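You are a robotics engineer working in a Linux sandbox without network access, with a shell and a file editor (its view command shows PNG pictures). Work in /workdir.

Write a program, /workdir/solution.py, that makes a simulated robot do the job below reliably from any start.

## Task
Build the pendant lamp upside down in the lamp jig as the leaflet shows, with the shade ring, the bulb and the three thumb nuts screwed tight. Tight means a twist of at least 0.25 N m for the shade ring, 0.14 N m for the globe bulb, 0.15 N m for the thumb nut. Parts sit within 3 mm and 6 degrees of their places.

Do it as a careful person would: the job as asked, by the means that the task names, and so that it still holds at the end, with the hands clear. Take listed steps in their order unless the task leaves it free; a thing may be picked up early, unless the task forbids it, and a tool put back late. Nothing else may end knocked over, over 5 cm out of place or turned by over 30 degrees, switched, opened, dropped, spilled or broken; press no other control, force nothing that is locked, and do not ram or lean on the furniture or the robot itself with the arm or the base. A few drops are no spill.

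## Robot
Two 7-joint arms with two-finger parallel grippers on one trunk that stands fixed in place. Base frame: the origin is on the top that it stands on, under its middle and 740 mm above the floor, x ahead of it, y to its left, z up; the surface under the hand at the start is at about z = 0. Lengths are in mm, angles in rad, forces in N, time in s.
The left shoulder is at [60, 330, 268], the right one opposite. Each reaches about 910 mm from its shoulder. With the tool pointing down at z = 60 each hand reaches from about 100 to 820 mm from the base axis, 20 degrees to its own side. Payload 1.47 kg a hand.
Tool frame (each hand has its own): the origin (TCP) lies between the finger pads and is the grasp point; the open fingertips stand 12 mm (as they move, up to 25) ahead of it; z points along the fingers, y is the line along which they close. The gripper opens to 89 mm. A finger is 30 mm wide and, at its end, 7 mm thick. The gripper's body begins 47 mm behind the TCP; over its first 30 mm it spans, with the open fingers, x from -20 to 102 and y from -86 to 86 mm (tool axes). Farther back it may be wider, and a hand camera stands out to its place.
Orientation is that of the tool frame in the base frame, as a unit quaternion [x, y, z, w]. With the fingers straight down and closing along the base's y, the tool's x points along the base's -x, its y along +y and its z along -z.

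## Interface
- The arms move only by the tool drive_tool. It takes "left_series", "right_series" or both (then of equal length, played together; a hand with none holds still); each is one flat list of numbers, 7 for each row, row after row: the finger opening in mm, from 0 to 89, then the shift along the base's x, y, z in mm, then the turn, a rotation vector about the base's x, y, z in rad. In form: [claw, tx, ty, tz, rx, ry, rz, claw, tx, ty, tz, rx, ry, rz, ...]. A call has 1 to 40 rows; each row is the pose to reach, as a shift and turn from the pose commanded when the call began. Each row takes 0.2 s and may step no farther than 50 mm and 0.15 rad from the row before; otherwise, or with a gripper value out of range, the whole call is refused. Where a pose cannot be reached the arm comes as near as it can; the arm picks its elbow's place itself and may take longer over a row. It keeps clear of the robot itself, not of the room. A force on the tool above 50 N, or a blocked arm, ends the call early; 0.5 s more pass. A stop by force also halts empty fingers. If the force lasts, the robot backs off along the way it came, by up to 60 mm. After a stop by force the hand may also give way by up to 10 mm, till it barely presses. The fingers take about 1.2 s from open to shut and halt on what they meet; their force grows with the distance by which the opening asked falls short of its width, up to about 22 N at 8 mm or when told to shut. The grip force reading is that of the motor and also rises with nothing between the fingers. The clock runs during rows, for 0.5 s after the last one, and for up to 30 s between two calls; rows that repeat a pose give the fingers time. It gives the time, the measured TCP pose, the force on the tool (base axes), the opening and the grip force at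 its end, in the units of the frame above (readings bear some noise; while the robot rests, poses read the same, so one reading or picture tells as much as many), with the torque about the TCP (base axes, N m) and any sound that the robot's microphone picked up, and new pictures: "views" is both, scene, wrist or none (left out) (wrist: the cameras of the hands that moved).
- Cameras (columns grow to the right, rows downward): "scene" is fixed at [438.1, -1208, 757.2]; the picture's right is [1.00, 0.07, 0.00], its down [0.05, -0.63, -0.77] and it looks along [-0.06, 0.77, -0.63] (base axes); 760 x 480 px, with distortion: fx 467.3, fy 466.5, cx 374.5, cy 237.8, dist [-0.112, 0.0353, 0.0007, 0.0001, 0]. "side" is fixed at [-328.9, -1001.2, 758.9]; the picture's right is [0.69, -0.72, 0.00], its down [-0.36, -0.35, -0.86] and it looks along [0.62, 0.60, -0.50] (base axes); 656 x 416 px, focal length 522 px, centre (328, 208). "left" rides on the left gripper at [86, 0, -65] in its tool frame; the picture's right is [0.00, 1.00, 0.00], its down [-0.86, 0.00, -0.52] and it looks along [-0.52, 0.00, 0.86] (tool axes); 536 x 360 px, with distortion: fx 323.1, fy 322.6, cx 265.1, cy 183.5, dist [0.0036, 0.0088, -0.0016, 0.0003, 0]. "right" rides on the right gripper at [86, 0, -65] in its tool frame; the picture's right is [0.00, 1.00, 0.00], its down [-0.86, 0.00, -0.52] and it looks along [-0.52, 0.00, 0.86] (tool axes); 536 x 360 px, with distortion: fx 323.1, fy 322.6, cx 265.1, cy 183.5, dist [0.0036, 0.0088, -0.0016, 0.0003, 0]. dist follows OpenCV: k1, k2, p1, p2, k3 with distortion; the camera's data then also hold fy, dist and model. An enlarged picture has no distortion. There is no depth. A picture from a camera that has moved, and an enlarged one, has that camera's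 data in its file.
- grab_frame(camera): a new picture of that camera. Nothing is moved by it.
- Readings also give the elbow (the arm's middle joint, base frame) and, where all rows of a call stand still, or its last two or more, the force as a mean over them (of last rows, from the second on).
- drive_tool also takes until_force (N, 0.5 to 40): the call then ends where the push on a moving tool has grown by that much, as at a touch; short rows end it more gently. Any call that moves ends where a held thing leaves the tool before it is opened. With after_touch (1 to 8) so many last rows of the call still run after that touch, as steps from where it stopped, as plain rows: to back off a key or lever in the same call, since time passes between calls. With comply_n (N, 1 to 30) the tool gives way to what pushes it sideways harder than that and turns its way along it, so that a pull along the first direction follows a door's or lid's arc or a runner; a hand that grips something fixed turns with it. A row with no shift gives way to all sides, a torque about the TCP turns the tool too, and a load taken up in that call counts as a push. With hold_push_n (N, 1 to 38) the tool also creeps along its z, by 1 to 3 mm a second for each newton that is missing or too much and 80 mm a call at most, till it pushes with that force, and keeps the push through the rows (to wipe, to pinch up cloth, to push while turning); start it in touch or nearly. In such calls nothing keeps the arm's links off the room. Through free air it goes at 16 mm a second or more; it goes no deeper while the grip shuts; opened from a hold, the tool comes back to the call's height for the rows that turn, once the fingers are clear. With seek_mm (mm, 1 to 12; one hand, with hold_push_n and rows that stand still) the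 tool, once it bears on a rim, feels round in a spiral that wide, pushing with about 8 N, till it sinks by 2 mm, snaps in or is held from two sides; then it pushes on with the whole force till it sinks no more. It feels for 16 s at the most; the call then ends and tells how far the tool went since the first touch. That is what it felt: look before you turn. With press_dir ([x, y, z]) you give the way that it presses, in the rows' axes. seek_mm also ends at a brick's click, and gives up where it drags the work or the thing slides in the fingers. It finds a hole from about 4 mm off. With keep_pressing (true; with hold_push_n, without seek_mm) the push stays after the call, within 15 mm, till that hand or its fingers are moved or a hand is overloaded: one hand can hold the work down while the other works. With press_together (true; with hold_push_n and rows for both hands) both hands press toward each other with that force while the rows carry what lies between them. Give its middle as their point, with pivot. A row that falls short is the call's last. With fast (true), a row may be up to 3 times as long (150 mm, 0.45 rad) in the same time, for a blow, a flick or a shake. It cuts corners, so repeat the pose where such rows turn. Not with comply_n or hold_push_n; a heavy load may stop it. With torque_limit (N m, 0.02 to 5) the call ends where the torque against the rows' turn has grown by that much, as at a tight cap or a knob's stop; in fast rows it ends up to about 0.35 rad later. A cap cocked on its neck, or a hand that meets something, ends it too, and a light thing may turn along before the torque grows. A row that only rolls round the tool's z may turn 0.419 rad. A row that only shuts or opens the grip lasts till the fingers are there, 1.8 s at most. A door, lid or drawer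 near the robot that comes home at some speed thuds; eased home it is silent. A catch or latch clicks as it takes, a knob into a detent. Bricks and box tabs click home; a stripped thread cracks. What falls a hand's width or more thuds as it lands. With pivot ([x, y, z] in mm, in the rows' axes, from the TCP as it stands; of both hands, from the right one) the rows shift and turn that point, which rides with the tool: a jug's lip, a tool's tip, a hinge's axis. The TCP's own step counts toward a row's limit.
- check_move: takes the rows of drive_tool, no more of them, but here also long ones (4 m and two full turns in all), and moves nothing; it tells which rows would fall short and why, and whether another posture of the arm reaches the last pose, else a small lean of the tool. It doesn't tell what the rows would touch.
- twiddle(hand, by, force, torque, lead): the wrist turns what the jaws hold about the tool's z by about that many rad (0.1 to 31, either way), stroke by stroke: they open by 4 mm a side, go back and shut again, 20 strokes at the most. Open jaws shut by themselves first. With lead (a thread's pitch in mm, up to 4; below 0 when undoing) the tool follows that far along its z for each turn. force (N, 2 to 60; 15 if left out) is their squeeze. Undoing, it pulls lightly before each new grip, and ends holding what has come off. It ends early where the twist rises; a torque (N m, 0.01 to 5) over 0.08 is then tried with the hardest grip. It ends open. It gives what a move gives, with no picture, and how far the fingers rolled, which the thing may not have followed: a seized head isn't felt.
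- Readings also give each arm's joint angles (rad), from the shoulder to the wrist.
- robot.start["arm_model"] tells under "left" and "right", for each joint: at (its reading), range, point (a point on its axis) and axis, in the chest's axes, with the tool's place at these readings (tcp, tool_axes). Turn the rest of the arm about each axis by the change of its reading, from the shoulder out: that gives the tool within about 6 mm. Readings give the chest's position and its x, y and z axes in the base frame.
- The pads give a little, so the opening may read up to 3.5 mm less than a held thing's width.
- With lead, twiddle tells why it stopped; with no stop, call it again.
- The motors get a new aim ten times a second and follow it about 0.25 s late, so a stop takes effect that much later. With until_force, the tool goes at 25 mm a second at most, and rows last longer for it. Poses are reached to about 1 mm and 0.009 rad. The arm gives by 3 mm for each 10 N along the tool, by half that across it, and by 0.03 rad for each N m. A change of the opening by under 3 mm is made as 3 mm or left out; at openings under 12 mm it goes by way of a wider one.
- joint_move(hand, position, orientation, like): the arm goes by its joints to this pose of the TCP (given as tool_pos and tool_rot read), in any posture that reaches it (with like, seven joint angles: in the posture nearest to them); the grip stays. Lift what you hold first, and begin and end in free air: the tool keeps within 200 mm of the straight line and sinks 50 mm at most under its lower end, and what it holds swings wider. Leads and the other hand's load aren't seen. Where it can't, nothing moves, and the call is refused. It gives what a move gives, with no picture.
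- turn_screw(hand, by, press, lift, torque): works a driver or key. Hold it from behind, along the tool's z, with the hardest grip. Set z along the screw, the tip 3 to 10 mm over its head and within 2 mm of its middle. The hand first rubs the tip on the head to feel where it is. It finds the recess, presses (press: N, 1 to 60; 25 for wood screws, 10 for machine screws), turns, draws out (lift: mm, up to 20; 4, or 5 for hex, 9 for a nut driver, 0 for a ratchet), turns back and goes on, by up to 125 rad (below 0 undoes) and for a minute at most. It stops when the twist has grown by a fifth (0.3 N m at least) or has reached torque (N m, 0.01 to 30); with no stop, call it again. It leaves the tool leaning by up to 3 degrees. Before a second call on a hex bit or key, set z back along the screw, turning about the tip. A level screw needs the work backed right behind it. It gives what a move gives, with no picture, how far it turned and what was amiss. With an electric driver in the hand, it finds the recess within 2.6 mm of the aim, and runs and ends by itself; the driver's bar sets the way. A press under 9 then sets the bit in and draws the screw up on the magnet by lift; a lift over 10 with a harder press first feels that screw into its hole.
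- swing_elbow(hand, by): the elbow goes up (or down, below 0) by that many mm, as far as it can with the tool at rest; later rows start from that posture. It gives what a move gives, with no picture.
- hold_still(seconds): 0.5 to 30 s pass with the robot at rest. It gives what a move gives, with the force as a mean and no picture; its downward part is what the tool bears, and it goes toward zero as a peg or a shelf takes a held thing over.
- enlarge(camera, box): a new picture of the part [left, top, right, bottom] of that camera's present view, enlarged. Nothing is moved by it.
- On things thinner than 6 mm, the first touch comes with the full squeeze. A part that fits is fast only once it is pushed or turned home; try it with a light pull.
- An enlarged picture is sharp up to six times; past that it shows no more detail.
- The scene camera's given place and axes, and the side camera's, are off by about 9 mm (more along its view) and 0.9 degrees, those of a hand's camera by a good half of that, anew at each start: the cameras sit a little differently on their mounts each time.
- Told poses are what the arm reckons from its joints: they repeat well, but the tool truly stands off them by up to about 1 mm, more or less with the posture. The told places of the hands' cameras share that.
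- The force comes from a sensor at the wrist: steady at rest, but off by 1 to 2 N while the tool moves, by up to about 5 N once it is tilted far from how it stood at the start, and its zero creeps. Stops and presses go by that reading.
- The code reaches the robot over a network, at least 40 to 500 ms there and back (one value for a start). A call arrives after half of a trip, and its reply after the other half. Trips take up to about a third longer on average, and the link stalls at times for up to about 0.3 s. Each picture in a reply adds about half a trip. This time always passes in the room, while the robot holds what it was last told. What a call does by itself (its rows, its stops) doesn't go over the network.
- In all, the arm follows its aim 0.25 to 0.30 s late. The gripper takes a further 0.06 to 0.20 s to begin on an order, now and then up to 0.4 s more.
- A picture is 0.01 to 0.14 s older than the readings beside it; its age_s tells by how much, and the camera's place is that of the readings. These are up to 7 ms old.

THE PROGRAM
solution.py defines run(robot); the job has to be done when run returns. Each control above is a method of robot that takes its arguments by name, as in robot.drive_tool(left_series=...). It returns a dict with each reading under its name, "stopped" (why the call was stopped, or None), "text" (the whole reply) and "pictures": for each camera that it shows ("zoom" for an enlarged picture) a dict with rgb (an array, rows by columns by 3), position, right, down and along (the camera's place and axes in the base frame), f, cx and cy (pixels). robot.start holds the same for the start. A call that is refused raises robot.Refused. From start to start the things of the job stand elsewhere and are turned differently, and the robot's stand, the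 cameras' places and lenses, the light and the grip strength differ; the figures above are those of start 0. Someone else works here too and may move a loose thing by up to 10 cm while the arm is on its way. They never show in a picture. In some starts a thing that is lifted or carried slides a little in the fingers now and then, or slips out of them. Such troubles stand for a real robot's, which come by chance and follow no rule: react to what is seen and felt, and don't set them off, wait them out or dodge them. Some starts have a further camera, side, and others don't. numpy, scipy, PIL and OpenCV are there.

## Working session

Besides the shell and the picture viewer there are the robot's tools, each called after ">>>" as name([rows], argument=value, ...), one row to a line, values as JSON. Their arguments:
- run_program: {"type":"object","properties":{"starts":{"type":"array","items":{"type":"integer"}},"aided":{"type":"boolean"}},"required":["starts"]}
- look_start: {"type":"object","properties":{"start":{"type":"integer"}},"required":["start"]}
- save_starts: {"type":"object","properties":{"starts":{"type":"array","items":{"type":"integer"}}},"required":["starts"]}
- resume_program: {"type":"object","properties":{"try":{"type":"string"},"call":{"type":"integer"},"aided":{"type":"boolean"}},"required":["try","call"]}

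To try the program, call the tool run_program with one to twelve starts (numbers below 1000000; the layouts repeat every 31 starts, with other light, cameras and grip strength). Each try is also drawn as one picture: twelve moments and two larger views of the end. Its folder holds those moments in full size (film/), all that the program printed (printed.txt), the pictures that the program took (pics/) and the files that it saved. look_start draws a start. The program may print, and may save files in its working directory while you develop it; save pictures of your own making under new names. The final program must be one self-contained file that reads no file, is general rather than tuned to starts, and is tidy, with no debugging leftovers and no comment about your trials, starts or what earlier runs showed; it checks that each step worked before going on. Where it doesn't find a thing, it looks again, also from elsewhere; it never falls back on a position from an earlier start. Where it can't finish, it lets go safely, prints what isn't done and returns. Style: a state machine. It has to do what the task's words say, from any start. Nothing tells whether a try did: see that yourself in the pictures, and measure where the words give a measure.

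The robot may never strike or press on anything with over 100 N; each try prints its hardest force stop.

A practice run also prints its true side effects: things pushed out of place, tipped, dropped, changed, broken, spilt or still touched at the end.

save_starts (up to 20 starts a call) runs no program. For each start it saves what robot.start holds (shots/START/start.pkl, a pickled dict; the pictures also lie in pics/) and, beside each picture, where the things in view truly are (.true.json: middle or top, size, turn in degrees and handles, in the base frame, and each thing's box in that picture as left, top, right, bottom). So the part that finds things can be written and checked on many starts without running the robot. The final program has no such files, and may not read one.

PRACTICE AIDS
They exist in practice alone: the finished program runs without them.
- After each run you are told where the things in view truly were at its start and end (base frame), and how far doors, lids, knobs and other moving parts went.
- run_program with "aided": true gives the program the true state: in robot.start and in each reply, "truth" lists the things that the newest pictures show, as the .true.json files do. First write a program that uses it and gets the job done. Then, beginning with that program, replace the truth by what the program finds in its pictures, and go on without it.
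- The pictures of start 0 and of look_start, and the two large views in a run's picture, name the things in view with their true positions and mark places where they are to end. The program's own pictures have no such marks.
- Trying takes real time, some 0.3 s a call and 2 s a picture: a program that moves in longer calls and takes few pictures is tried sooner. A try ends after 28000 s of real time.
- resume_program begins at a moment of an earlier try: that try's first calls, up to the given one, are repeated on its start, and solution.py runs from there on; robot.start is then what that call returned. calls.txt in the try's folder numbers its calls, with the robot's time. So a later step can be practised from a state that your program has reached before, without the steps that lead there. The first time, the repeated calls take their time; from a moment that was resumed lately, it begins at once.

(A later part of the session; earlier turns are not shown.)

```bash
cd /workdir && cat dev/src/90_job.py dev/rig.py dev/var.py dev/mk.sh
```

```text
# ---------------------------------------------------------------------------
# The job
# ---------------------------------------------------------------------------

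class State(Enum):
    SURVEY = auto()         # look over the whole bench
    SEARCH = auto()         # look from further places for what is missing
    PLAN = auto()           # choose the next errand
    APPROACH = auto()       # hover by the thing and see where it is now
    GRIP = auto()
    SET_ASIDE = auto()
    ALIGN = auto()          # hover over the lamp and measure load and seat
    INSERT = auto()
    CHECK = auto()          # see how the part sits on the lamp
    SCREW = auto()
    RECOVER = auto()
    FINISH = auto()
    DONE = auto()


SURVEY_HEIGHT = 330.0
MOST_TROUBLES, MOST_ERRANDS, MOST_TWIDDLES = 30, 90, 14


class Job:
    def __init__(self, robot):
        link, self.bench = Link(robot), Bench()
        self.left, self.right = self.arms = [Arm(link, side, self.bench) for side in ('left', 'right')]
        self.left.other, self.right.other = self.right, self.left
        self.bench.left_bound = max(self.bench.left_bound, self.left.pose.p[1] + 140)
        self.planner = Planner(self.bench, self.arms)
        self.scout = Scout(self.bench, self.planner)
        self.errand = self.goal = self.first_grasp = self.placed = self.failed = None
        self.stations, self.troubles, self.errands = [], Counter(), 0
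        self.twiddles = self.tight = 0

    def run(self):
        state = State.SURVEY
        while state is not State.DONE:
            try:
                state = getattr(self, state.name.lower())()
            except Trouble as trouble:
                print(f'{state.name}: {trouble}')
                self.troubles[self.errand and self.errand.thing] += 1
                if state is not State.RECOVER:
                    self.failed = state
                state = State.RECOVER if sum(self.troubles.values()) < MOST_TROUBLES else State.FINISH

    # -- finding things

    def survey(self):
        pictures = []
        for arm, y in ((self.right, -560), (self.left, 330), (self.right, -250)):
            pictures += arm.look_around((360, y, SURVEY_HEIGHT))
        self.right.park()
        pictures += self.left.look_around((360, 60, SURVEY_HEIGHT))
        for arm in self.arms:
            arm.eye.calibrate([picture for picture in pictures if picture.eye is arm.eye])
        self.scout.discover(pictures)
        return self.begin_search() if self.scout.missing else State.PLAN

    def begin_search(self, first=None):
        """Lays out the places to look from, the nearest to the first one first."""
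        jig = self.bench.one('jig')
        middle = jig.pose.p[1] if jig else 0
        self.stations = [np.array([x, middle + y, 0]) for x in (280, 470) for y in (0, 220, -220, 440, -440)]
        if first is not None:
            first = np.array([np.clip(first[0], 260, 500), first[1], 0])
            self.stations = [first, *sorted(self.stations, key=lambda place: flat_distance(place, first))]
        return State.SEARCH

    def lose(self, thing):
        print(f'Looking for the {thing.kind}.')
        self.bench.things.remove(thing)
        self.placed = None
        return self.begin_search(thing.middle)

    def arm_over(self, place):
        """The arm that best gets above the place, if any does."""
        costs = {arm: min([cost for yaw in YAWS[::4] for cost, _ in arm.postures(tool_down(place, yaw))], default=np.inf)
                 + arm.parked for arm in self.arms}
        arm = min(costs, key=costs.get)
        return arm if costs[arm] < np.inf else None

    def search(self):
        if not self.stations:
            return State.PLAN
        place = self.stations.pop(0) + SURVEY_HEIGHT * Z
        arm = self.arm_over(place)
        if arm:
            arm.other.park()
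            pictures = arm.look_around(place)
            self.scout.review(pictures, place)
            self.scout.discover(pictures, np.maximum(place - 380, (60, -2000, 0)), place + 380)
        return State.SEARCH if not arm or {'jig', *PARTS} & set(self.scout.missing) else State.PLAN

    # -- fetching

    def plan(self):
        done = len(self.planner.mounted)
        self.errands += 1
        if done == len(ORDER) or self.errands > MOST_ERRANDS:
            return State.FINISH
        if 'jig' in self.scout.missing or [thing.kind for thing in self.planner.loose[:1]] != [ORDER[done]]:
            return State.FINISH
        self.errand = self.planner.next_errand()
        return State.APPROACH if self.errand else State.FINISH

    def approach(self):
        arm, thing, opening, approach, spot = self.errand
        arm.other.park()
        arm.set_opening(opening)
        if not arm.travel(approach):
            arm.barred.append(approach.goal)
            return State.PLAN
        expected, pictures = thing.pose, [arm.look()]
        if thing is not self.placed and not self.scout.sight(thing, pictures, 150):
            return self.lose(thing)
        seen = thing.pose
        if thing.kind == 'socket':
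            seen = Pose(seen.p, swing(expected.axis, seen.axis) @ expected.R)
        self.goal = seen * expected.inverse() * approach.goal
        moved = np.linalg.norm(self.goal.p - approach.goal.p) > 12 or angle_between(self.goal.axis, approach.goal.axis) > 0.15
        if moved or arm.hand_room(self.goal, approach.hover, (PARTS[thing.kind].width, opening), [thing]) < -0.5:
            return State.PLAN
        if not spot and not next(self.planner.mountings(arm, thing, self.goal.inverse() * thing.pose), None):
            return State.PLAN
        return State.GRIP

    def grip(self):
        arm, thing, opening, approach, spot = self.errand
        width, goal = PARTS[thing.kind].width, self.goal
        arm.expect(arm.drive(goal.shifted(-(HOVER - 10) * goal.axis)))
        if arm.feel(goal, goal.axis, 4.0) > 2.5:
            arm.barred.append(approach.goal)
            raise Trouble(f'the fingers do not get to the {thing.kind}')
        arm.set_opening(width - 9 if width > 20 else 0)
        if abs(arm.gap + 1 - width) > 3.5:
            raise Trouble(f'the fingers have missed the {thing.kind}')
        if thing.kind != 'shade':
            off_middle = arm.pose.inverse()(thing.pose(PARTS[thing.kind].pads[0] * Z))[1]
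            thing.pose = thing.pose.shifted(-off_middle * arm.pose.R[:, 1])
        arm.take(thing)
        self.first_grasp, self.placed = arm.grasp, None
        arm.expect(arm.shift(40 * Z, step=12, rest=2))
        self.expect_load()
        return State.SET_ASIDE if spot else State.ALIGN

    def expect_load(self):
        if not self.errand.arm.holds():
            raise Trouble(f'the {self.errand.thing.kind} has left the grip')

    def set_aside(self):
        """Lays the load down just as it was taken up; if it has tipped in the grip, the table rights it."""
        arm, thing, _, _, spot = self.errand
        planner, grasp = self.planner, self.first_grasp
        poses = [spot] * bool(spot) + [pose for place in planner.free_spots(thing) for pose in planner.restings(thing, grasp, place)]
        goal = arm.go(way for pose in poses for way in islice(planner.layings(arm, thing, grasp, pose), 2)).goal
        self.expect_load()
        arm.expect(arm.drive(goal.shifted(30 * Z)))
        if arm.feel(goal.shifted(-7 * Z), -Z, 1.5) > 11 + 3 * self.troubles[thing]:
            self.errand = self.errand._replace(spot=None)
            arm.barred.append(goal)
            raise Trouble(f'the {thing.kind} does not get down to the table')
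        planner.moves[thing] += 1
        thing.pose = goal.shifted(-3 * Z) * grasp
        arm.let_go(PARTS[thing.kind].width + 12)
        return State.PLAN if self.scout.sight(thing, [arm.look()], 100) else self.lose(thing)

    # -- mounting

    def height(self, thing):
        """How high the thing's underside stands on the lamp, toward the side where it is highest."""
        pose = self.planner.standing(thing)
        return pose.p[2] + 0.75 * PARTS[thing.kind].mouth * pose.tilt

    def aim(self, height, aside=(0, 0, 0), twist=0.0):
        """The tool's pose that holds the load square over its seat, with the underside at this height."""
        arm, thing = self.errand[:2]
        ways, yaw = PARTS[thing.kind].ways, self.planner.standing(thing).yaw
        if ways:
            yaw += twist - wrap(yaw, 2 * np.pi / ways)
        return self.planner.place(thing, height, yaw).shifted(aside) * arm.grasp.inverse()

    def measure_load(self):
        """Takes a picture, which it gives, and sees in it how the load sits in the grip."""
        arm, thing = self.errand[:2]
        self.expect_load()
        picture = arm.look()
        self.scout.sight_load(arm, picture)
        if angle_between(self.first_grasp.axis, arm.grasp.axis) > 0.16 or np.linalg.norm(self.first_grasp.p - arm.grasp.p) > 14:
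            raise Trouble(f'the {thing.kind} has slid in the grip')
        return picture

    def align(self):
        arm, thing = self.errand[:2]
        pictures = []
        if thing.kind == 'socket':
            turn_tab(thing, [self.measure_load()], [])
            arm.take(thing)
        arm.go(self.planner.mountings(arm, thing, arm.grasp))
        for _ in range(2):
            if pictures:
                arm.expect(arm.drive(self.aim(PARTS[thing.kind].entry + 22), step=20))
            pictures.append(self.measure_load())
            if thing.kind != 'shade':
                self.scout.sight_seat(thing, pictures)
        return State.INSERT

    def nudges(self):
        """Shifts and twists to try, wider after each trouble; the camera is least sure along its line of sight."""
        arm, thing = self.errand[:2]
        part, size = PARTS[thing.kind], (2.2 if thing.kind == 'shade' else 1.2) * (1 + 0.7 * (self.troubles[thing] % 3))
        twists = [sign * size / part.mouth for sign in (0, 1, -1)] if part.ways else [0]
        return [(0 * Z, twist) for twist in twists] + [(size * heading(arm.pose.yaw + k * np.pi / 3), 0) for k in (0, 3, 1, 4, 2, 5)]

    def lower(self, height, enough, nudge):
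        """Lowers the load toward this height; tells whether it has got far enough."""
        arm, thing = self.errand[:2]
        arm.feel(self.aim(height, *nudge), -Z, 0.7 if thing.kind == 'shade' or self.height(thing) - height < 15 else 1.5)
        self.measure_load()
        return self.height(thing) < enough

    def insert(self):
        arm, thing = self.errand[:2]
        part, nudges = PARTS[thing.kind], self.nudges()
        enough = (part.entry + part.stop) / 2 if part.thread else part.stop + 3.5
        while nudges:
            nudge = nudges.pop(0)
            arm.settle(self.aim(part.entry + 4, *nudge))
            if self.lower(part.entry - 4, part.entry - 1.8, nudge) and self.lower(part.stop - 3, enough, nudge):
                self.placed, self.twiddles, self.tight = thing, 0, 0
                arm.let_go(44 if thing.kind == 'shade' else part.width + 10)
                return State.CHECK
            if self.planner.standing(thing).tilt > 0.05:
                nudges.sort(key=lambda other: other[0] @ thing.pose.axis)
            self.lift_off()
        raise Trouble(f'the {thing.kind} does not go on')

    def lift_off(self):
        """Draws the load straight up till it is clear of the lamp."""
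        arm, thing = self.errand[:2]
        arm.expect(arm.shift(max(PARTS[thing.kind].entry + 4 - self.planner.standing(thing).p[2], 1) * Z, step=6))

    def square_on(self, thing, yaw):
        """The tool's pose for turning a part that stands on its thread."""
        return self.planner.place(thing, self.height(thing), yaw) * axial_grasp(PARTS[thing.kind], 0)

    def look_down_on(self, top, afresh):
        """A picture from above this point; if asked for afresh, from another side than the last."""
        arm, place = self.errand.arm, top + Z * (HOVER + 10)
        if afresh or angle_between(arm.pose.axis, -Z) > 0.1 or flat_distance(arm.pose.p, top) > 12:
            last, arm = arm.pose.R[:, 0], self.arm_over(place) or arm
            self.errand = self.errand._replace(arm=arm)
            arm.other.park()
            goals = [tool_down(place, yaw) for yaw in YAWS]
            arm.go(arm.approaches([(3 * afresh * abs(goal.R[:, 0] @ last + 0.5), goal) for goal in goals]))
        return arm.look()

    def check(self):
        thing, pictures = self.errand.thing, []
        part, top = PARTS[thing.kind], thing.pose(thing.shape.hull[:, 2].max() * Z)
        for _ in range(3):
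            pictures.append(self.look_down_on(top, bool(pictures)))
            if self.scout.sight_placed(thing, pictures):
                break
        else:
            return self.lose(thing)
        seated = self.height(thing) < part.seat + 3
        if part.thread and not (seated and self.tight >= 2):
            return State.SCREW if self.twiddles < MOST_TWIDDLES else State.FINISH
        if not seated:
            print(f'The {thing.kind} stands too high.')
            return State.PLAN
        self.planner.mounted.append(thing)
        self.placed = None
        return State.PLAN

    def screw(self):
        arm, thing = self.errand[:2]
        part, self.twiddles = PARTS[thing.kind], self.twiddles + 1
        goal = self.square_on(thing, (arm.pose.inverse() * self.square_on(thing, 0)).yaw)
        lean = (thing.pose(part.pads[0] * Z) - goal.p) * (X + Y)
        arm.set_opening(part.width + 12 + 2 * np.linalg.norm(lean))
        if np.linalg.norm(lean) > 3:
            goals = [self.square_on(thing, yaw) for yaw in YAWS]
            goal = arm.go(arm.approaches([(abs(lean @ goal.R[:, 0]), goal) for goal in goals], back=HOVER)).goal
        arm.expect(arm.drive(goal.shifted(-50 * goal.axis)))
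        if arm.feel(goal, goal.axis, 4.0) > 2.5:
            raise Trouble(f'the fingers do not get round the {thing.kind}')
        arm.settle(goal)
        thread, top = part.thread, arm.pose.p[2]
        if self.tight >= 2:
            arm.act('twiddle', hand=arm.side, by=-4, force=thread.squeeze, lead=-thread.lead)
            self.tight = 0
        stopped = arm.act('twiddle', hand=arm.side, by=31, force=thread.squeeze, torque=thread.torque, lead=thread.lead)
        self.tight = self.tight + 1 if stopped and 'torque asked for' in stopped else 0
        thing.pose = self.planner.place(thing, max(self.height(thing) - top + arm.pose.p[2], part.seat))
        arm.let_go(part.width + 12)
        return State.CHECK

    # -- trouble and the end

    def recover(self):
        """Backs off, and takes up the work where that is safe."""
        if self.failed in (State.SURVEY, State.SEARCH, State.PLAN):
            return self.failed
        arm, thing, opening, _, _ = self.errand
        if arm.holds():
            if self.failed is State.INSERT:
                self.lift_off()
            arm.shift(20 * Z, step=10)
            return State.ALIGN if self.failed is State.INSERT and self.troubles[thing] % 3 else State.SET_ASIDE
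        dropped = arm.load is not None
        arm.let_go(max(opening, arm.gap))
        if self.placed:
            return State.CHECK
        return self.lose(thing) if dropped else self.begin_search(thing.middle)

    def finish(self):
        for arm in self.arms:
            with suppress(Trouble):
                if arm.holds():
                    self.set_aside()
            with suppress(Trouble):
                if arm.holds():
                    arm.feel(arm.pose.shifted(-arm.pose.p[2] * Z), -Z, 3.0)
                    arm.let_go(arm.gap + 14)
        for arm in sorted(self.arms, key=lambda arm: arm.parked):
            with suppress(Trouble):
                arm.park()
        undone = ORDER[len(self.planner.mounted):]
        print(f'Not done: {", ".join(undone)}.' if undone else 'The lamp is built.')
        return State.DONE


def run(robot):
    Job(robot).run()


# ---- development rig
import pickle, time
np.set_printoptions(precision=1, suppress=True, linewidth=200)
LOGF = open('log.txt', 'w')
T0 = time.time()
_print = print
def log(*w):
    _print(*w, file=LOGF, flush=True)
def print(*w):
    log('>>', *w); _print(*w)
NAMES = {'lamp socket': 'socket', 'neck sleeve': 'sleeve', 'brass collar': 'collar', 'dome shade': 'shade', 'heat washer': 'washer', 'wire guard': 'guard', 'shade ring': 'ring', 'globe bulb': 'bulb', 'thumb nut': 'nut', 'socket block': 'block', 'washer rest': 'rest', 'lamp leaflet': 'leaflet'}
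REC = {'pics': {}, 'fits': [], 'eyes': {}, 'bench': []}
G = {'n': 0, 'truth': [], 'time': 0}
def flat(p): return (p.p.copy(), p.R.copy())
_call = Link.call
def _logged(self, control, **a):
    r = _call(self, control, **a)
    if 'text' not in r:
        log('  REFUSED', control, a.get('hand'), np.array(a.get('position', [])), r['stopped'][:200]); return r
    G['n'] += 1; G['time'] = r.get('time', G['time'])
    if control == 'grab_frame':
        G['truth'] = r.get('truth') or []; G['data'] = {k: v for k, v in r['pictures'][a['camera']].items() if k != 'rgb'}
    elif 'left_tool_pos' in r:
        h = a.get('hand') or ('left' if 'left_series' in a else 'right')
        extra = ' / '.join(l for l in r['text'].split('\n') if not l.startswith(('left_', 'right_', 'chest', 'time', 'stops so far', 'hardest', 'truth')) and 'joints allow' not in l)
        extra = extra.replace('the force on the tool changed by as much as was asked; the commanded pose now lies on the row\'s line, as far along as the tool got', 'TOUCH')
        log(f"  #{G['n']} {r['time']} {control[:5]}{'F' if 'until_force' in a else ''} {h[0]} p{r[h+'_tool_pos']} F{r[h+'_force']} M{r[h+'_moment']} g{r[h+'_finger_gap']}".replace(', ', ','), extra[:260])
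    return r
Link.call = _logged
_look = Arm.look
def look(self):
    p = _look(self); p.n = G['n']; REC['pics'][p.n] = (self.side, G['data'], self.pose.p, self.gap, G['truth']); return p
Arm.look = look
def centre(t):
    return t.pose((10 * (t.kind == 'guard'), 0, t.shape.hull[:, 2].max() / 2))
def versus(t):
    c = centre(t); ts = [x for x in G['truth'] if NAMES.get(x['name']) == t.kind]
    if not ts: return ''
    x = min(ts, key=lambda x: np.linalg.norm(c - x['centre']))
    if t.kind == 'guard': c = t.pose((0, 0, 35)) + 10 * heading(np.radians(x['yaw'] + 90))
    per = {'socket': 180, 'shade': 120, 'guard': 120}.get(t.kind)
    ye = f" yawerr {wrap(np.degrees(t.pose.yaw) - x['yaw'] - (90 if per == 120 else 0), per):.0f}" if per and x['tilt'] < 20 else ''
    return f"ERR {c - x['centre']}{ye} truetilt {x['tilt']}"
def tell(t): return f'{t.kind} {t.pose.p} tilt {np.degrees(t.pose.tilt):.1f} {versus(t)}'
_fit = fit
def fit(*a):
    r = _fit(*a); G.setdefault('q', []).append((round(r[1], 2), r[2])); return r
_refine = Scout.refine
def refine(self, thing, pictures, frame, shifts, turns, others):
    G['q'] = []; before = thing.pose; ok = _refine(self, thing, pictures, frame, shifts, turns, others)
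    REC['fits'].append(dict(state=G.get('state'), kind=thing.kind, start=flat(before), end=flat(thing.pose), pics=[p.n for p in pictures], frame=flat(frame), shifts=shifts, turns=turns, others=[(o.kind, flat(o.pose)) for o in others], q=G['q']))
    log(f'   fit{len(REC["fits"]) - 1}@{pictures[-1].n}', G['q'][0], G['q'][-1][0], 'moved', thing.pose(before.inverse()(frame.p)) - frame.p, tell(thing), '' if ok else 'FAILED'); return ok
Scout.refine = refine
_sight = Scout.sight
def sight(self, thing, pictures, reach):
    G['q'] = []; before = thing.middle; ok = _sight(self, thing, pictures, reach)
    log(f'   sight@{pictures[-1].n}', reach, G['q'][:3], 'moved', thing.middle - before, tell(thing), '' if ok else 'FAILED'); return ok
Scout.sight = sight
_seat = Scout.sight_seat
def sight_seat(self, thing, pictures):
    G['q'] = []; self.planner.square_up(); base = self.bench.one(PARTS[thing.kind].onto); before = self.planner.place(thing, PARTS[thing.kind].entry).p
    start = flat(base.pose); _seat(self, thing, pictures)
    REC.setdefault('seats', []).append(dict(state=G.get('state'), kind=thing.kind, start=start, end=flat(base.pose), pics=[p.n for p in pictures], things=[(o.kind, flat(o.pose), o is thing) for o in self.bench.things], place=flat(self.planner.place(thing, 0))))
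    log(f'   seat{len(REC["seats"]) - 1}@{pictures[-1].n}', G['q'][0], 'moved', self.planner.place(thing, PARTS[thing.kind].entry).p - before, tell(base), f'yaw {np.degrees(base.pose.yaw):.1f}')
Scout.sight_seat = sight_seat
_lower = Job.lower
def lower(self, height, enough, nudge):
    ok = _lower(self, height, enough, nudge); log('   lower', height, nudge[0], round(nudge[1], 2), 'height', round(self.height(self.errand.thing), 1), 'ok' if ok else 'SHORT'); return ok
Job.lower = lower
def _state(name):
    f = getattr(Job, name)
    def g(self):
        e = self.errand; G['state'] = name
        log(f"{name.upper()} t={G['time']} real={time.time() - T0:.0f}", f'{e.arm.side} {e.thing.kind} spot={e.spot and e.spot.p}' if e and name == 'approach' else '')
        if name in ('plan', 'finish'):
            REC['eyes'] = {a.side: (flat(a.eye.mount), a.eye.table) for a in self.arms}
            REC['bench'].append((G['n'], [(t.kind, flat(t.pose), t in self.planner.mounted) for t in self.bench.things], {a.side: a.joints for a in self.arms}))
            pickle.dump(REC, open('rec.pkl', 'wb'))
        r = f(self)
        if name in ('survey', 'search'): log('   have', [(t.kind, *t.middle[:2].round().astype(int).tolist()) for t in self.bench.things], 'missing', self.scout.missing)
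        if name in ('check', 'insert') and e.thing in self.bench.things and e.thing not in self.planner.mounted[:-1]: log('   height', e.thing.kind, round(self.height(e.thing), 1))
        return r
    setattr(Job, name, g)
for _s in State:
    if _s is not State.DONE: _state(_s.name.lower())
_run = run
def run(robot):
    try: _run(robot)
    except Exception:
        import traceback; log(traceback.format_exc()); raise
    finally: pickle.dump(REC, open('rec.pkl', 'wb'))
MOST_TROUBLES = 8; MOST_ERRANDS = 40
_letgo = Arm.let_go
def let_go(self, opening):
    if G.get('state') == 'insert' and self.load is not None and self.load.kind == 'bulb' and int(self.link.robot.start['left_tool_pos'][0] * 10) % 2:
        log('   PRETURN'); self.drive(self.pose.turned(turn(Z * -0.6), self.load.pose.p).shifted(-0.3 * Z), until_force=4)
    _letgo(self, opening)
Arm.let_go = let_go
#!/bin/bash
# mk.sh [extra.py] : program + logging rig (+ extra) -> solution.py ; mk.sh final : program alone
cd /workdir/dev
if [ "$1" = final ]; then cat src/*.py > ../solution.py; else cat src/*.py rig.py $@ > ../solution.py; fi
python3 -m py_compile ../solution.py
```

```bash
cd /workdir && cat dev/src/20_picture.py dev/src/25_mount.py dev/src/30_finding.py
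```

```text
# ---------------------------------------------------------------------------
# Pictures and the fitting of edges
# ---------------------------------------------------------------------------

PITCH = np.radians(31.15)
NOMINAL_MOUNT = Pose((86.25, 0, -64.6), [[0, -np.cos(PITCH), -np.sin(PITCH)], [1, 0, 0],
                                         [0, -np.sin(PITCH), np.cos(PITCH)]])


def ramp(value, low, high):
    return np.clip((value - low) / (high - low), 0, 1)


class Picture:
    """A picture from a hand's camera, freed of its distortion; the eye tells the mount and the table's tones."""

    def __init__(self, data, tool_place, opening, eye):
        self.matrix = np.array([[data['f'], 0, data['cx']], [0, data.get('fy', data['f']), data['cy']], [0, 0, 1]], float)
        rgb = np.ascontiguousarray(np.asarray(data['rgb'])[..., :3])
        self.size = np.array(rgb.shape[1::-1])
        maps = cv2.initUndistortRectifyMap(self.matrix, np.array(data.get('dist', np.zeros(5)), float), None, self.matrix,
                                           rgb.shape[1::-1], cv2.CV_32FC1)
        self.rgb = cv2.remap(rgb, *maps, cv2.INTER_CUBIC, borderMode=cv2.BORDER_REPLICATE)
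        axes = turn(turn_vector(np.column_stack([data['right'], data['down'], data['along']])))
        self.tool, self.opening, self.eye = Pose(tool_place, axes @ NOMINAL_MOUNT.R.T), opening, eye
        self.fingers = Thing('fingers', self.tool, Shape(*finger_solids(opening)))

    @cached_property
    def camera(self):
        return self.tool * self.eye.mount

    def project(self, points, camera=None):
        camera = camera or self.camera
        v = (np.asarray(points, float) - camera.p) @ camera.R @ self.matrix.T
        return np.clip(v[..., :2] / np.maximum(v[..., 2:], 1e-3), -9999, 9999)

    def contains(self, uv, border=2):
        return np.all((uv >= border) & (uv <= self.size - 1 - border), -1)

    @cached_property
    def tones(self):
        """Brightness and two colour contrasts, on a logarithmic scale."""
        r, g, b = np.log(cv2.GaussianBlur(self.rgb.astype(np.float32), (0, 0), 0.6) + 14).transpose(2, 0, 1)
        return np.dstack([(r + g + b) / 3, 1.2 * (r - g), 0.6 * (r + g) - 1.2 * b])

    @cached_property
    def colours(self):
        """How far each pixel is of each colour, as against the table top."""
        light, red, yellow = (self.tones - self.eye.table).transpose(2, 0, 1)
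        grey, gold = ramp(-red - yellow, 0.12, 0.28), ramp(yellow, 0.14, 0.32) * ramp(-red, -0.35, -0.2)
        return {'white': grey * ramp(light, -0.25, 0.15), 'black': grey * ramp(-light, 0.05, 0.3), 'gold': gold,
                'red': ramp(red, 0.2, 0.45), 'wood': (1 - grey) * (1 - gold) * ramp(light, -0.1, 0.3)}

    def outline(self, points):
        """1 within the outline of the convex body with these corners."""
        corners = cv2.convexHull(np.round(self.project(points) * 8).astype(np.int32))
        return cv2.fillConvexPoly(np.zeros(self.rgb.shape[:2], np.float32), corners, 1, shift=3)

    @cached_property
    def unhidden(self):
        """1 where the fingers leave the view free."""
        hidden = np.max([self.outline(self.tool(solid.hull)) for solid in self.fingers.shape.solids], 0)
        return cv2.erode(1 - hidden, np.ones((7, 7)))

    def sees(self, points, things):
        """Which points lie in the picture and are hidden neither by these things nor by the fingers."""
        seen = self.contains(self.project(points), 4) & ((points - self.camera.p) @ self.camera.axis > 20)
        rays = unit(self.camera.p - points)
        for thing in [*things, self.fingers]:
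            along = ((thing.middle - points) * rays).sum(1)
            half = thing.shape.extent ** 2 - ((thing.middle - points) ** 2).sum(1) + along ** 2
            half = np.sqrt(np.maximum(half, 0))
            t, end = np.maximum(along - half, 0.8), np.minimum(along + half, np.linalg.norm(self.camera.p - points, axis=1))
            slack = 1.0 if thing is self.fingers else -0.3
            for _ in range(60):
                live = np.flatnonzero(seen & (t < end))
                if not len(live):
                    break
                free = thing.distance(points[live] + t[live, None] * rays[live], True) - slack
                seen[live[free < 0]] = False
                t[live] += np.maximum(free, 1.0)
        return seen


def sample(image, uv):
    uv = np.asarray(uv, np.float32)
    return cv2.remap(image, uv[..., 0], uv[..., 1], cv2.INTER_LINEAR, borderMode=cv2.BORDER_REPLICATE)


class Freedom:
    """The ways in which a pose is in doubt: spreads of shifts (mm) and turns (rad) in the axes of a frame."""

    def __init__(self, frame, shifts, turns=(0, 0, 0)):
        spreads = np.array([*shifts, *turns], float)
        self.pivot = frame.p
        self.twists = (np.kron(np.eye(2), frame.R.T) * spreads[:, None])[spreads > 0]

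    def moved(self, pose, amounts):
        twist = amounts @ self.twists
        return pose.turned(turn(twist[3:]), self.pivot).shifted(twist[:3])


STEP = 0.5


def edge_evidence(picture, thing, poses, others, reach):
    """For each visible edge point of the thing at poses[0]: how much the picture looks like an edge at offsets
    across it, and by how many pixels each of the further poses moves it."""
    local, tangents = thing.shape.edges(poses[0].inverse()(picture.camera.p))
    seen = picture.sees(poses[0](local), [Thing(thing.kind, poses[0], thing.shape), *others])
    offsets = np.arange(-reach - 1, reach + 1.1, STEP)
    if not seen.any():
        return np.zeros((0, len(offsets) - 4)), np.zeros((0, len(poses) - 1))
    local, tangents = local[seen], tangents[seen]
    uv = picture.project(poses[0](local))
    along = unit(picture.project(poses[0](local + 0.1 * tangents)) - uv)
    across = along[:, ::-1] * (1, -1)
    lines = uv[:, None] + offsets[:, None] * across[:, None]
    tones = sum(sample(picture.tones, lines + k * along[:, None]) for k in (-1.2, 0, 1.2)) / 3
    slope = np.linalg.norm(tones[:, 3:-1] - tones[:, 1:-3], axis=-1)
    evidence = slope / (ndimage.maximum_filter1d(slope, 9, axis=1) + 0.06)
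    moves = [((picture.project(pose(local)) - uv) * across).sum(1) for pose in poses[1:]]
    return evidence ** 2, np.column_stack(moves)


def fit(thing, pictures, freedom, others=()):
    """The pose within the freedom at which the thing's edges show best, how well they do, and how many were seen."""
    count = len(freedom.twists)
    amounts, spread = np.zeros(count), np.eye(count)
    random = np.random.default_rng(0)
    others = [other for other in others if other is not thing]
    for reach in (40, 8, 4):
        poses = [freedom.moved(thing.pose, amounts + 0.02 * way) for way in np.vstack([np.zeros(count), np.eye(count)])]
        evidence, moves = (np.vstack(part) for part in zip(*(edge_evidence(p, thing, poses, others, reach) for p in pictures)))
        if len(evidence) < 12:
            return thing.pose, 0.0, len(evidence)
        moves, rows, centre = moves / 0.02, np.arange(len(evidence)), amounts
        mean_square = moves.T @ moves / len(moves)
        for width in {40: (16, 9, 5, 3), 8: (2.5, 1.4, 0.8), 4: (0.6, 0.3, 0.15)}[reach]:
            spread = np.linalg.cholesky(np.linalg.inv(mean_square / width ** 2 + np.eye(count) * max(0.5, 2 / width)))
            widest = np.sqrt(np.diag(spread.T @ mean_square @ spread)).max()
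            smooth = ndimage.gaussian_filter1d(evidence, max(0.3, 0.1 * widest * min(count, 4) ** 0.5) / STEP, axis=1)
            smooth /= np.sqrt(np.maximum(smooth.max(1, keepdims=True), 0.3))
            tries = amounts + np.vstack([np.zeros(count), random.standard_normal((250 * count, count)) @ spread.T])
            index = np.clip(((tries - centre) @ moves.T + reach) / STEP, 0, evidence.shape[1] - 1.001)
            low = index.astype(int)
            scores = (smooth[rows, low] * (1 + low - index) + smooth[rows, low + 1] * (index - low)).mean(1)
            scores -= 0.5 * (tries ** 2).sum(1) / (1.5 * len(rows) + 60)
            amounts = tries[np.argsort(-scores)[:1 if width > 1 else 6]].mean(0)
    index = np.round(((amounts - centre) @ moves.T + reach) / STEP).astype(int).clip(0, evidence.shape[1] - 1)
    return freedom.moved(thing.pose, amounts), float(ndimage.maximum_filter1d(evidence, 3, axis=1)[rows, index].mean()), len(rows)


# ---------------------------------------------------------------------------
# Where a hand's camera truly sits, from the outline of its own fingers
# ---------------------------------------------------------------------------

FINGER_LINES = [((15.5, 2.8, 10.37), (15.5, 6.3, 10.37), 5, Z), ((15.5, 7.31, 8.37), (15.5, 7.31, -2.63), 14, Y),
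                ((7.68, 14.14, -9), (7.68, 14.14, -26), 28, Y), ((12, -0.06, 10.97), (-11, -0.06, 10.97), 20, Z),
                ((-14.54, -0.06, 6), (-14.54, -0.06, -18), 28, -X)]


def camera_mount(pictures):
    """The camera's pose in the tool frame, from several pictures taken with the fingers wide open."""
    lens, rows = pictures[0], []
    for side, (start, end, count, outward) in product((1, -1), FINGER_LINES):
        line = np.linspace(start, end, count) + Y * lens.opening / 2
        rows += [np.array([point, unit(line[-1] - line[0]), outward]) * (1, side, 1) for point in line]
    points, tangents, outwards = np.transpose(rows, (1, 0, 2))
    grey = cv2.GaussianBlur(np.mean([p.rgb.mean(2) for p in pictures], 0).astype(np.float32), (0, 0), 0.7)

    def mount(x):
        return Pose(NOMINAL_MOUNT.p + 5 * x[:3], turn(0.008 * x[3:6]) @ NOMINAL_MOUNT.R)

    def pixels(x, places=points):
        return lens.project(places, mount(x))

    def normals(x):
        across = unit(pixels(x, points + 0.1 * tangents) - pixels(x))[:, ::-1] * (1, -1)
        return across * np.sign((across * (pixels(x, points + 0.1 * outwards) - pixels(x))).sum(1, keepdims=True))

    def slopes(x, reach):
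        offsets = np.arange(-reach, reach + 0.01, 0.25)
        lines = pixels(x)[:, None] + offsets[:, None] * normals(x)[:, None]
        return offsets, np.gradient(sample(grey, lines), axis=1) * lens.contains(lines, 3)

    x = np.zeros(7)
    offsets, slope = slopes(x, 45)
    moves = np.column_stack([((pixels(way) - pixels(x)) * normals(x)).sum(1) for way in np.eye(7)])
    tries = np.random.default_rng(0).standard_normal((20000, 7))
    index = np.clip((tries @ moves.T - offsets[0]) * 4, 0, len(offsets) - 1).astype(int)
    x = tries[ndimage.gaussian_filter1d(np.tanh(slope), 6, axis=1)[np.arange(len(points)), index].sum(1).argmax()]
    for reach in (6, 4, 3, 3):
        offsets, slope = slopes(x, reach)
        weights = np.maximum(slope - 0.6 * slope.max(1, keepdims=True), 0) + 1e-9
        across, clear = normals(x), (slope.max(1) > 0.8) & lens.contains(pixels(x), 5)
        found = pixels(x) + across * (weights @ offsets / weights.sum(1))[:, None]
        x = least_squares(lambda x: np.append((((pixels(x) - found) * across).sum(1) + 0.3 * x[6])[clear] / 0.2, x),
                          x, loss='soft_l1').x
    return mount(x)


class Eye:
    """What is known of a hand's camera."""

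    def __init__(self):
        self.mount, self.table = NOMINAL_MOUNT, None

    def calibrate(self, pictures):
        self.mount = camera_mount(pictures)
        self.table = np.median(np.vstack([p.tones[p.unhidden > 0][::11] for p in pictures]), 0)


# ---------------------------------------------------------------------------
# Finding things: patches of colour in a plan view, then a fit of the edges
# ---------------------------------------------------------------------------

GOOD_FIT, FAIR_FIT, SURE_FIT = 0.3, 0.36, 0.5


def resting(kind, degrees=0, height=0):
    """The pose of a thing that rests on a level surface, leaning toward x by this much."""
    pose = Pose(R=turn(Y * np.radians(degrees)))
    hull = pose(SHAPES[kind].hull)
    return pose.shifted((height - hull[:, 2].min()) * Z - pose(SHAPES[kind].middle) * (degrees > 0) * (X + Y))


class Looks:
    """Patches are (colour, point on the thing, radius); rests are the poses in which the thing may be met."""

    def __init__(self, patches, rests, period=0.0, first_yaw=0.0):
        self.patches, self.rests, self.period, self.first_yaw = patches, rests, period, first_yaw


def tube_looks(kind, colour, *more_rests):
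    height = SHAPES[kind].hull[:, 2].max()
    return Looks([(colour, (0, 0, height), 60)], [resting(kind), *more_rests])


LYING = {'socket': 95, 'bulb': 79}
LOOKS = {
    'leaflet': Looks([('white', (0, y, 6), 60) for y in (-200, -70, 70, 200)], [Pose()], 1.2, -0.6),
    'shade': Looks([('black', (0, 0, 79.5), 140)] + [('gold', stud + 88 * Z, 12) for stud in STUDS], [Pose()], 2 * np.pi / 3),
    'guard': Looks([('gold', (0, 0, KNOB_TOP), 25)] + [('gold', eye + 3 * Z, 25) for eye in STUDS], [Pose()], 2 * np.pi / 3),
    'block': Looks([('wood', (0, 0, 38), 100)], [Pose()], np.pi),
    'jig': Looks([('wood', (0, 0, JIG_TOP), 80)], [Pose()], np.pi),
    'bulb': Looks([('white', (0, 0, GLOBE), 32), ('white', (0, 0, 25), 22)], [resting('bulb', LYING['bulb'])]),
    'sleeve': tube_looks('sleeve', 'black'),
    'collar': tube_looks('collar', 'gold'),
    'ring': tube_looks('ring', 'white'),
    'socket': Looks([('white', (0, 0, 92), 27), ('white', (0, 0, 58), 27), ('black', (0, 0, 33), 32), ('black', (0, 0, 14), 22)],
                    [Pose(), *(resting('socket', degrees) for degrees in (LYING['socket'], 60, 47))]),
    'washer': tube_looks('washer', 'red', resting('washer', 0, 15)),
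    'rest': Looks([('wood', (0, 0, 3), 70), ('wood', (0, 0, 15), 70)], [Pose()], np.pi),
    'nut': tube_looks('nut', 'gold'),
}


class PlanView:
    """Several pictures laid over each other on level planes."""
    CELL = 2.0

    def __init__(self, pictures, low, high):
        self.pictures, self.low, self.layers = pictures, np.array([*low[:2], 0.0]), {}
        xs, ys = (np.arange(low[k], high[k], self.CELL) for k in (0, 1))
        self.points = np.stack(np.broadcast_arrays(xs[None], ys[:, None], 0.0), -1)
        self.weights = [(np.linalg.norm(self.points - p.camera.p, axis=-1) / 400).astype(np.float32) ** -4
                        * ((self.points - p.camera.p) @ p.camera.axis > 30) for p in pictures]

    def layer(self, colour, level):
        if (colour, level) not in self.layers:
            total, weight = 0, 0.002
            for picture, trust in zip(self.pictures, self.weights):
                plane = np.column_stack([X * self.CELL, Y * self.CELL, self.low + level * Z - picture.camera.p])
                both = np.dstack([picture.colours[colour] * picture.unhidden, picture.unhidden]).astype(np.float32)
                both = cv2.warpPerspective(both, picture.matrix @ picture.camera.R.T @ plane, trust.shape[::-1],
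                                           flags=cv2.INTER_LINEAR | cv2.WARP_INVERSE_MAP)
                total, weight = total + both[..., 0] * trust, weight + both[..., 1] * trust
            self.layers[colour, level] = np.float32((total + 0.001 * (colour == 'wood')) / weight)
        return self.layers[colour, level]

    def match(self, thing, patches):
        """For each place: by how much the colours inside the thing's outline exceed those just outside it."""
        reach = max(np.linalg.norm(thing.pose(point)[:2]) + radius for _, point, radius in patches)
        steps = np.arange(-int(reach / self.CELL), int(reach / self.CELL) + 1) * self.CELL
        grid, kernels = np.stack(np.broadcast_arrays(steps[None], steps[:, None], 0.0), -1), {}
        for colour, point, radius in patches:
            centre = thing.pose(point)
            near = np.linalg.norm(grid - centre * (X + Y), axis=-1) < radius
            distance = np.min([thing.distance(grid[near] + (centre[2] + up) * Z, True) for up in (-1, 8, 16, 22)], 0)
            inside, outside = (distance < 0.3) & (distance > -14), (distance > 2) & (distance < 9)
            kernel = kernels.setdefault((colour, round(centre[2])), np.zeros(near.shape, np.float32))
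            kernel[near] += (inside / max(inside.sum(), 1) - outside / max(outside.sum(), 1)) / len(patches)
        return sum(cv2.filter2D(self.layer(*key), -1, kernel) for key, kernel in kernels.items())

    def candidates(self, kind, rest, allowed):
        """(score, pose) of the best matches for the thing resting in this way."""
        looks = LOOKS[kind]
        period = 2 * np.pi if rest.tilt > 0.1 else looks.period
        reach = np.linalg.norm(rest(SHAPES[kind].hull)[:, :2], axis=1).max()
        yaws = looks.first_yaw + around(int(1 + period * reach / 8)) * period / (2 * np.pi)
        scores = np.array([self.match(Thing(kind, upright((0, 0, 0), yaw) * rest), looks.patches) for yaw in yaws])
        best = scores.max(0) * allowed
        peaks = np.argwhere((best == ndimage.maximum_filter(best, 9)) & (best > 0.12))
        found = [(best[i, j], upright(self.points[i, j], yaws[scores[:, i, j].argmax()]) * rest) for i, j in peaks]
        return sorted(found, key=lambda pair: -pair[0])


def resting_freedom(thing, shift=4.0):
    """How a thing on the table may stand otherwise than was thought."""
    if thing.pose.tilt > 0.3 and thing.kind != 'shade':
        frame = upright(thing.middle, np.arctan2(thing.pose.axis[1], thing.pose.axis[0]))
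        return Freedom(frame, (shift, shift, 1.0), (0, 0.07 if thing.pose.tilt < 1.25 else 0.01, 0.1))
    return Freedom(thing.pose, (shift, shift, 0.5), (0, 0, 6 / thing.shape.extent * bool(LOOKS[thing.kind].period)))


def best_views(thing, pictures, others, count=3):
    hull = thing.pose(thing.shape.hull[::max(1, len(thing.shape.hull) // 24)])
    hull[:, 2] = np.maximum(hull[:, 2], 2)
    worth = [p.sees(hull, others).mean() / np.linalg.norm(p.camera.p - thing.middle) for p in pictures]
    return [pictures[k] for k in np.argsort(worth)[::-1][:count] if worth[k] > 0]


def turn_tab(socket, pictures, others):
    """Turns the socket about its axis to where the edges of its tab show best."""
    body, tab = (Shape(solid) for solid in socket.shape.solids)
    others = [Thing('body', socket.pose, body), *others]
    tabs = [Thing('tab', socket.pose * upright((0, 0, 0), yaw), tab) for yaw in around(10) / 2]
    fits = [fit(tab, pictures, Freedom(tab.pose, (0.4, 0.4, 0.4), (0, 0, 0.14)), others) for tab in tabs]
    socket.pose = Pose(socket.pose.p, max(fits, key=lambda found: (found[1] - 0.2) * found[2])[0].R)


def turn_studs(shade, picture):
    """Turns the shade about its axis to where its studs cover the most gold, if any shows."""
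    poses = [shade.pose * upright((0, 0, 0), yaw) for yaw in np.linspace(-np.pi / 3, np.pi / 3, 150, endpoint=False)]
    uv = picture.project([pose(np.vstack([STUDS + z * Z for z in (84, 88, 92)])) for pose in poses])
    gold = ndimage.gaussian_filter1d((sample(picture.colours['gold'], uv) * picture.contains(uv)).sum(1), 1, mode='wrap')
    if gold.max() > 1.5:
        shade.pose = poses[gold.argmax()]


def fit_resting(thing, pictures, others, shift=4.0):
    """Fits a thing on the table to the pictures that show it best; gives how well its edges show there."""
    pictures = best_views(thing, pictures, others)
    if not pictures:
        return 0.0
    thing.pose, quality, count = fit(thing, pictures, resting_freedom(thing, shift), others)
    if thing.kind == 'socket' and quality > GOOD_FIT - 0.03:
        turn_tab(thing, pictures, others)
        thing.pose, quality, count = fit(thing, pictures, resting_freedom(thing, 1.5), others)
    return quality * min(1.0, count / 100)


def find(kind, view, allowed, others):
    """The thing of this kind that shows best in the view, apart from the others, and how well it does."""
    rivals = [other for other in others if {kind, other.kind} != {'washer', 'rest'}]

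    def apart(thing):
        core = np.array([thing.middle, thing.middle * (X + Y) + 2 * Z])
        return all(other.distance(core).min() > 7 for other in rivals)

    best, best_worth = (None, 0.0), 0.6
    for rest in LOOKS[kind].rests:
        matches = ((score, Thing(kind, pose)) for score, pose in view.candidates(kind, rest, allowed))
        for score, thing in islice((match for match in matches if apart(match[1])), 8):
            if score + 0.6 < best_worth:
                break
            quality = fit_resting(thing, view.pictures, others)
            if quality > GOOD_FIT and score + quality > best_worth:
                best, best_worth = (thing, quality), score + quality
    return best
```

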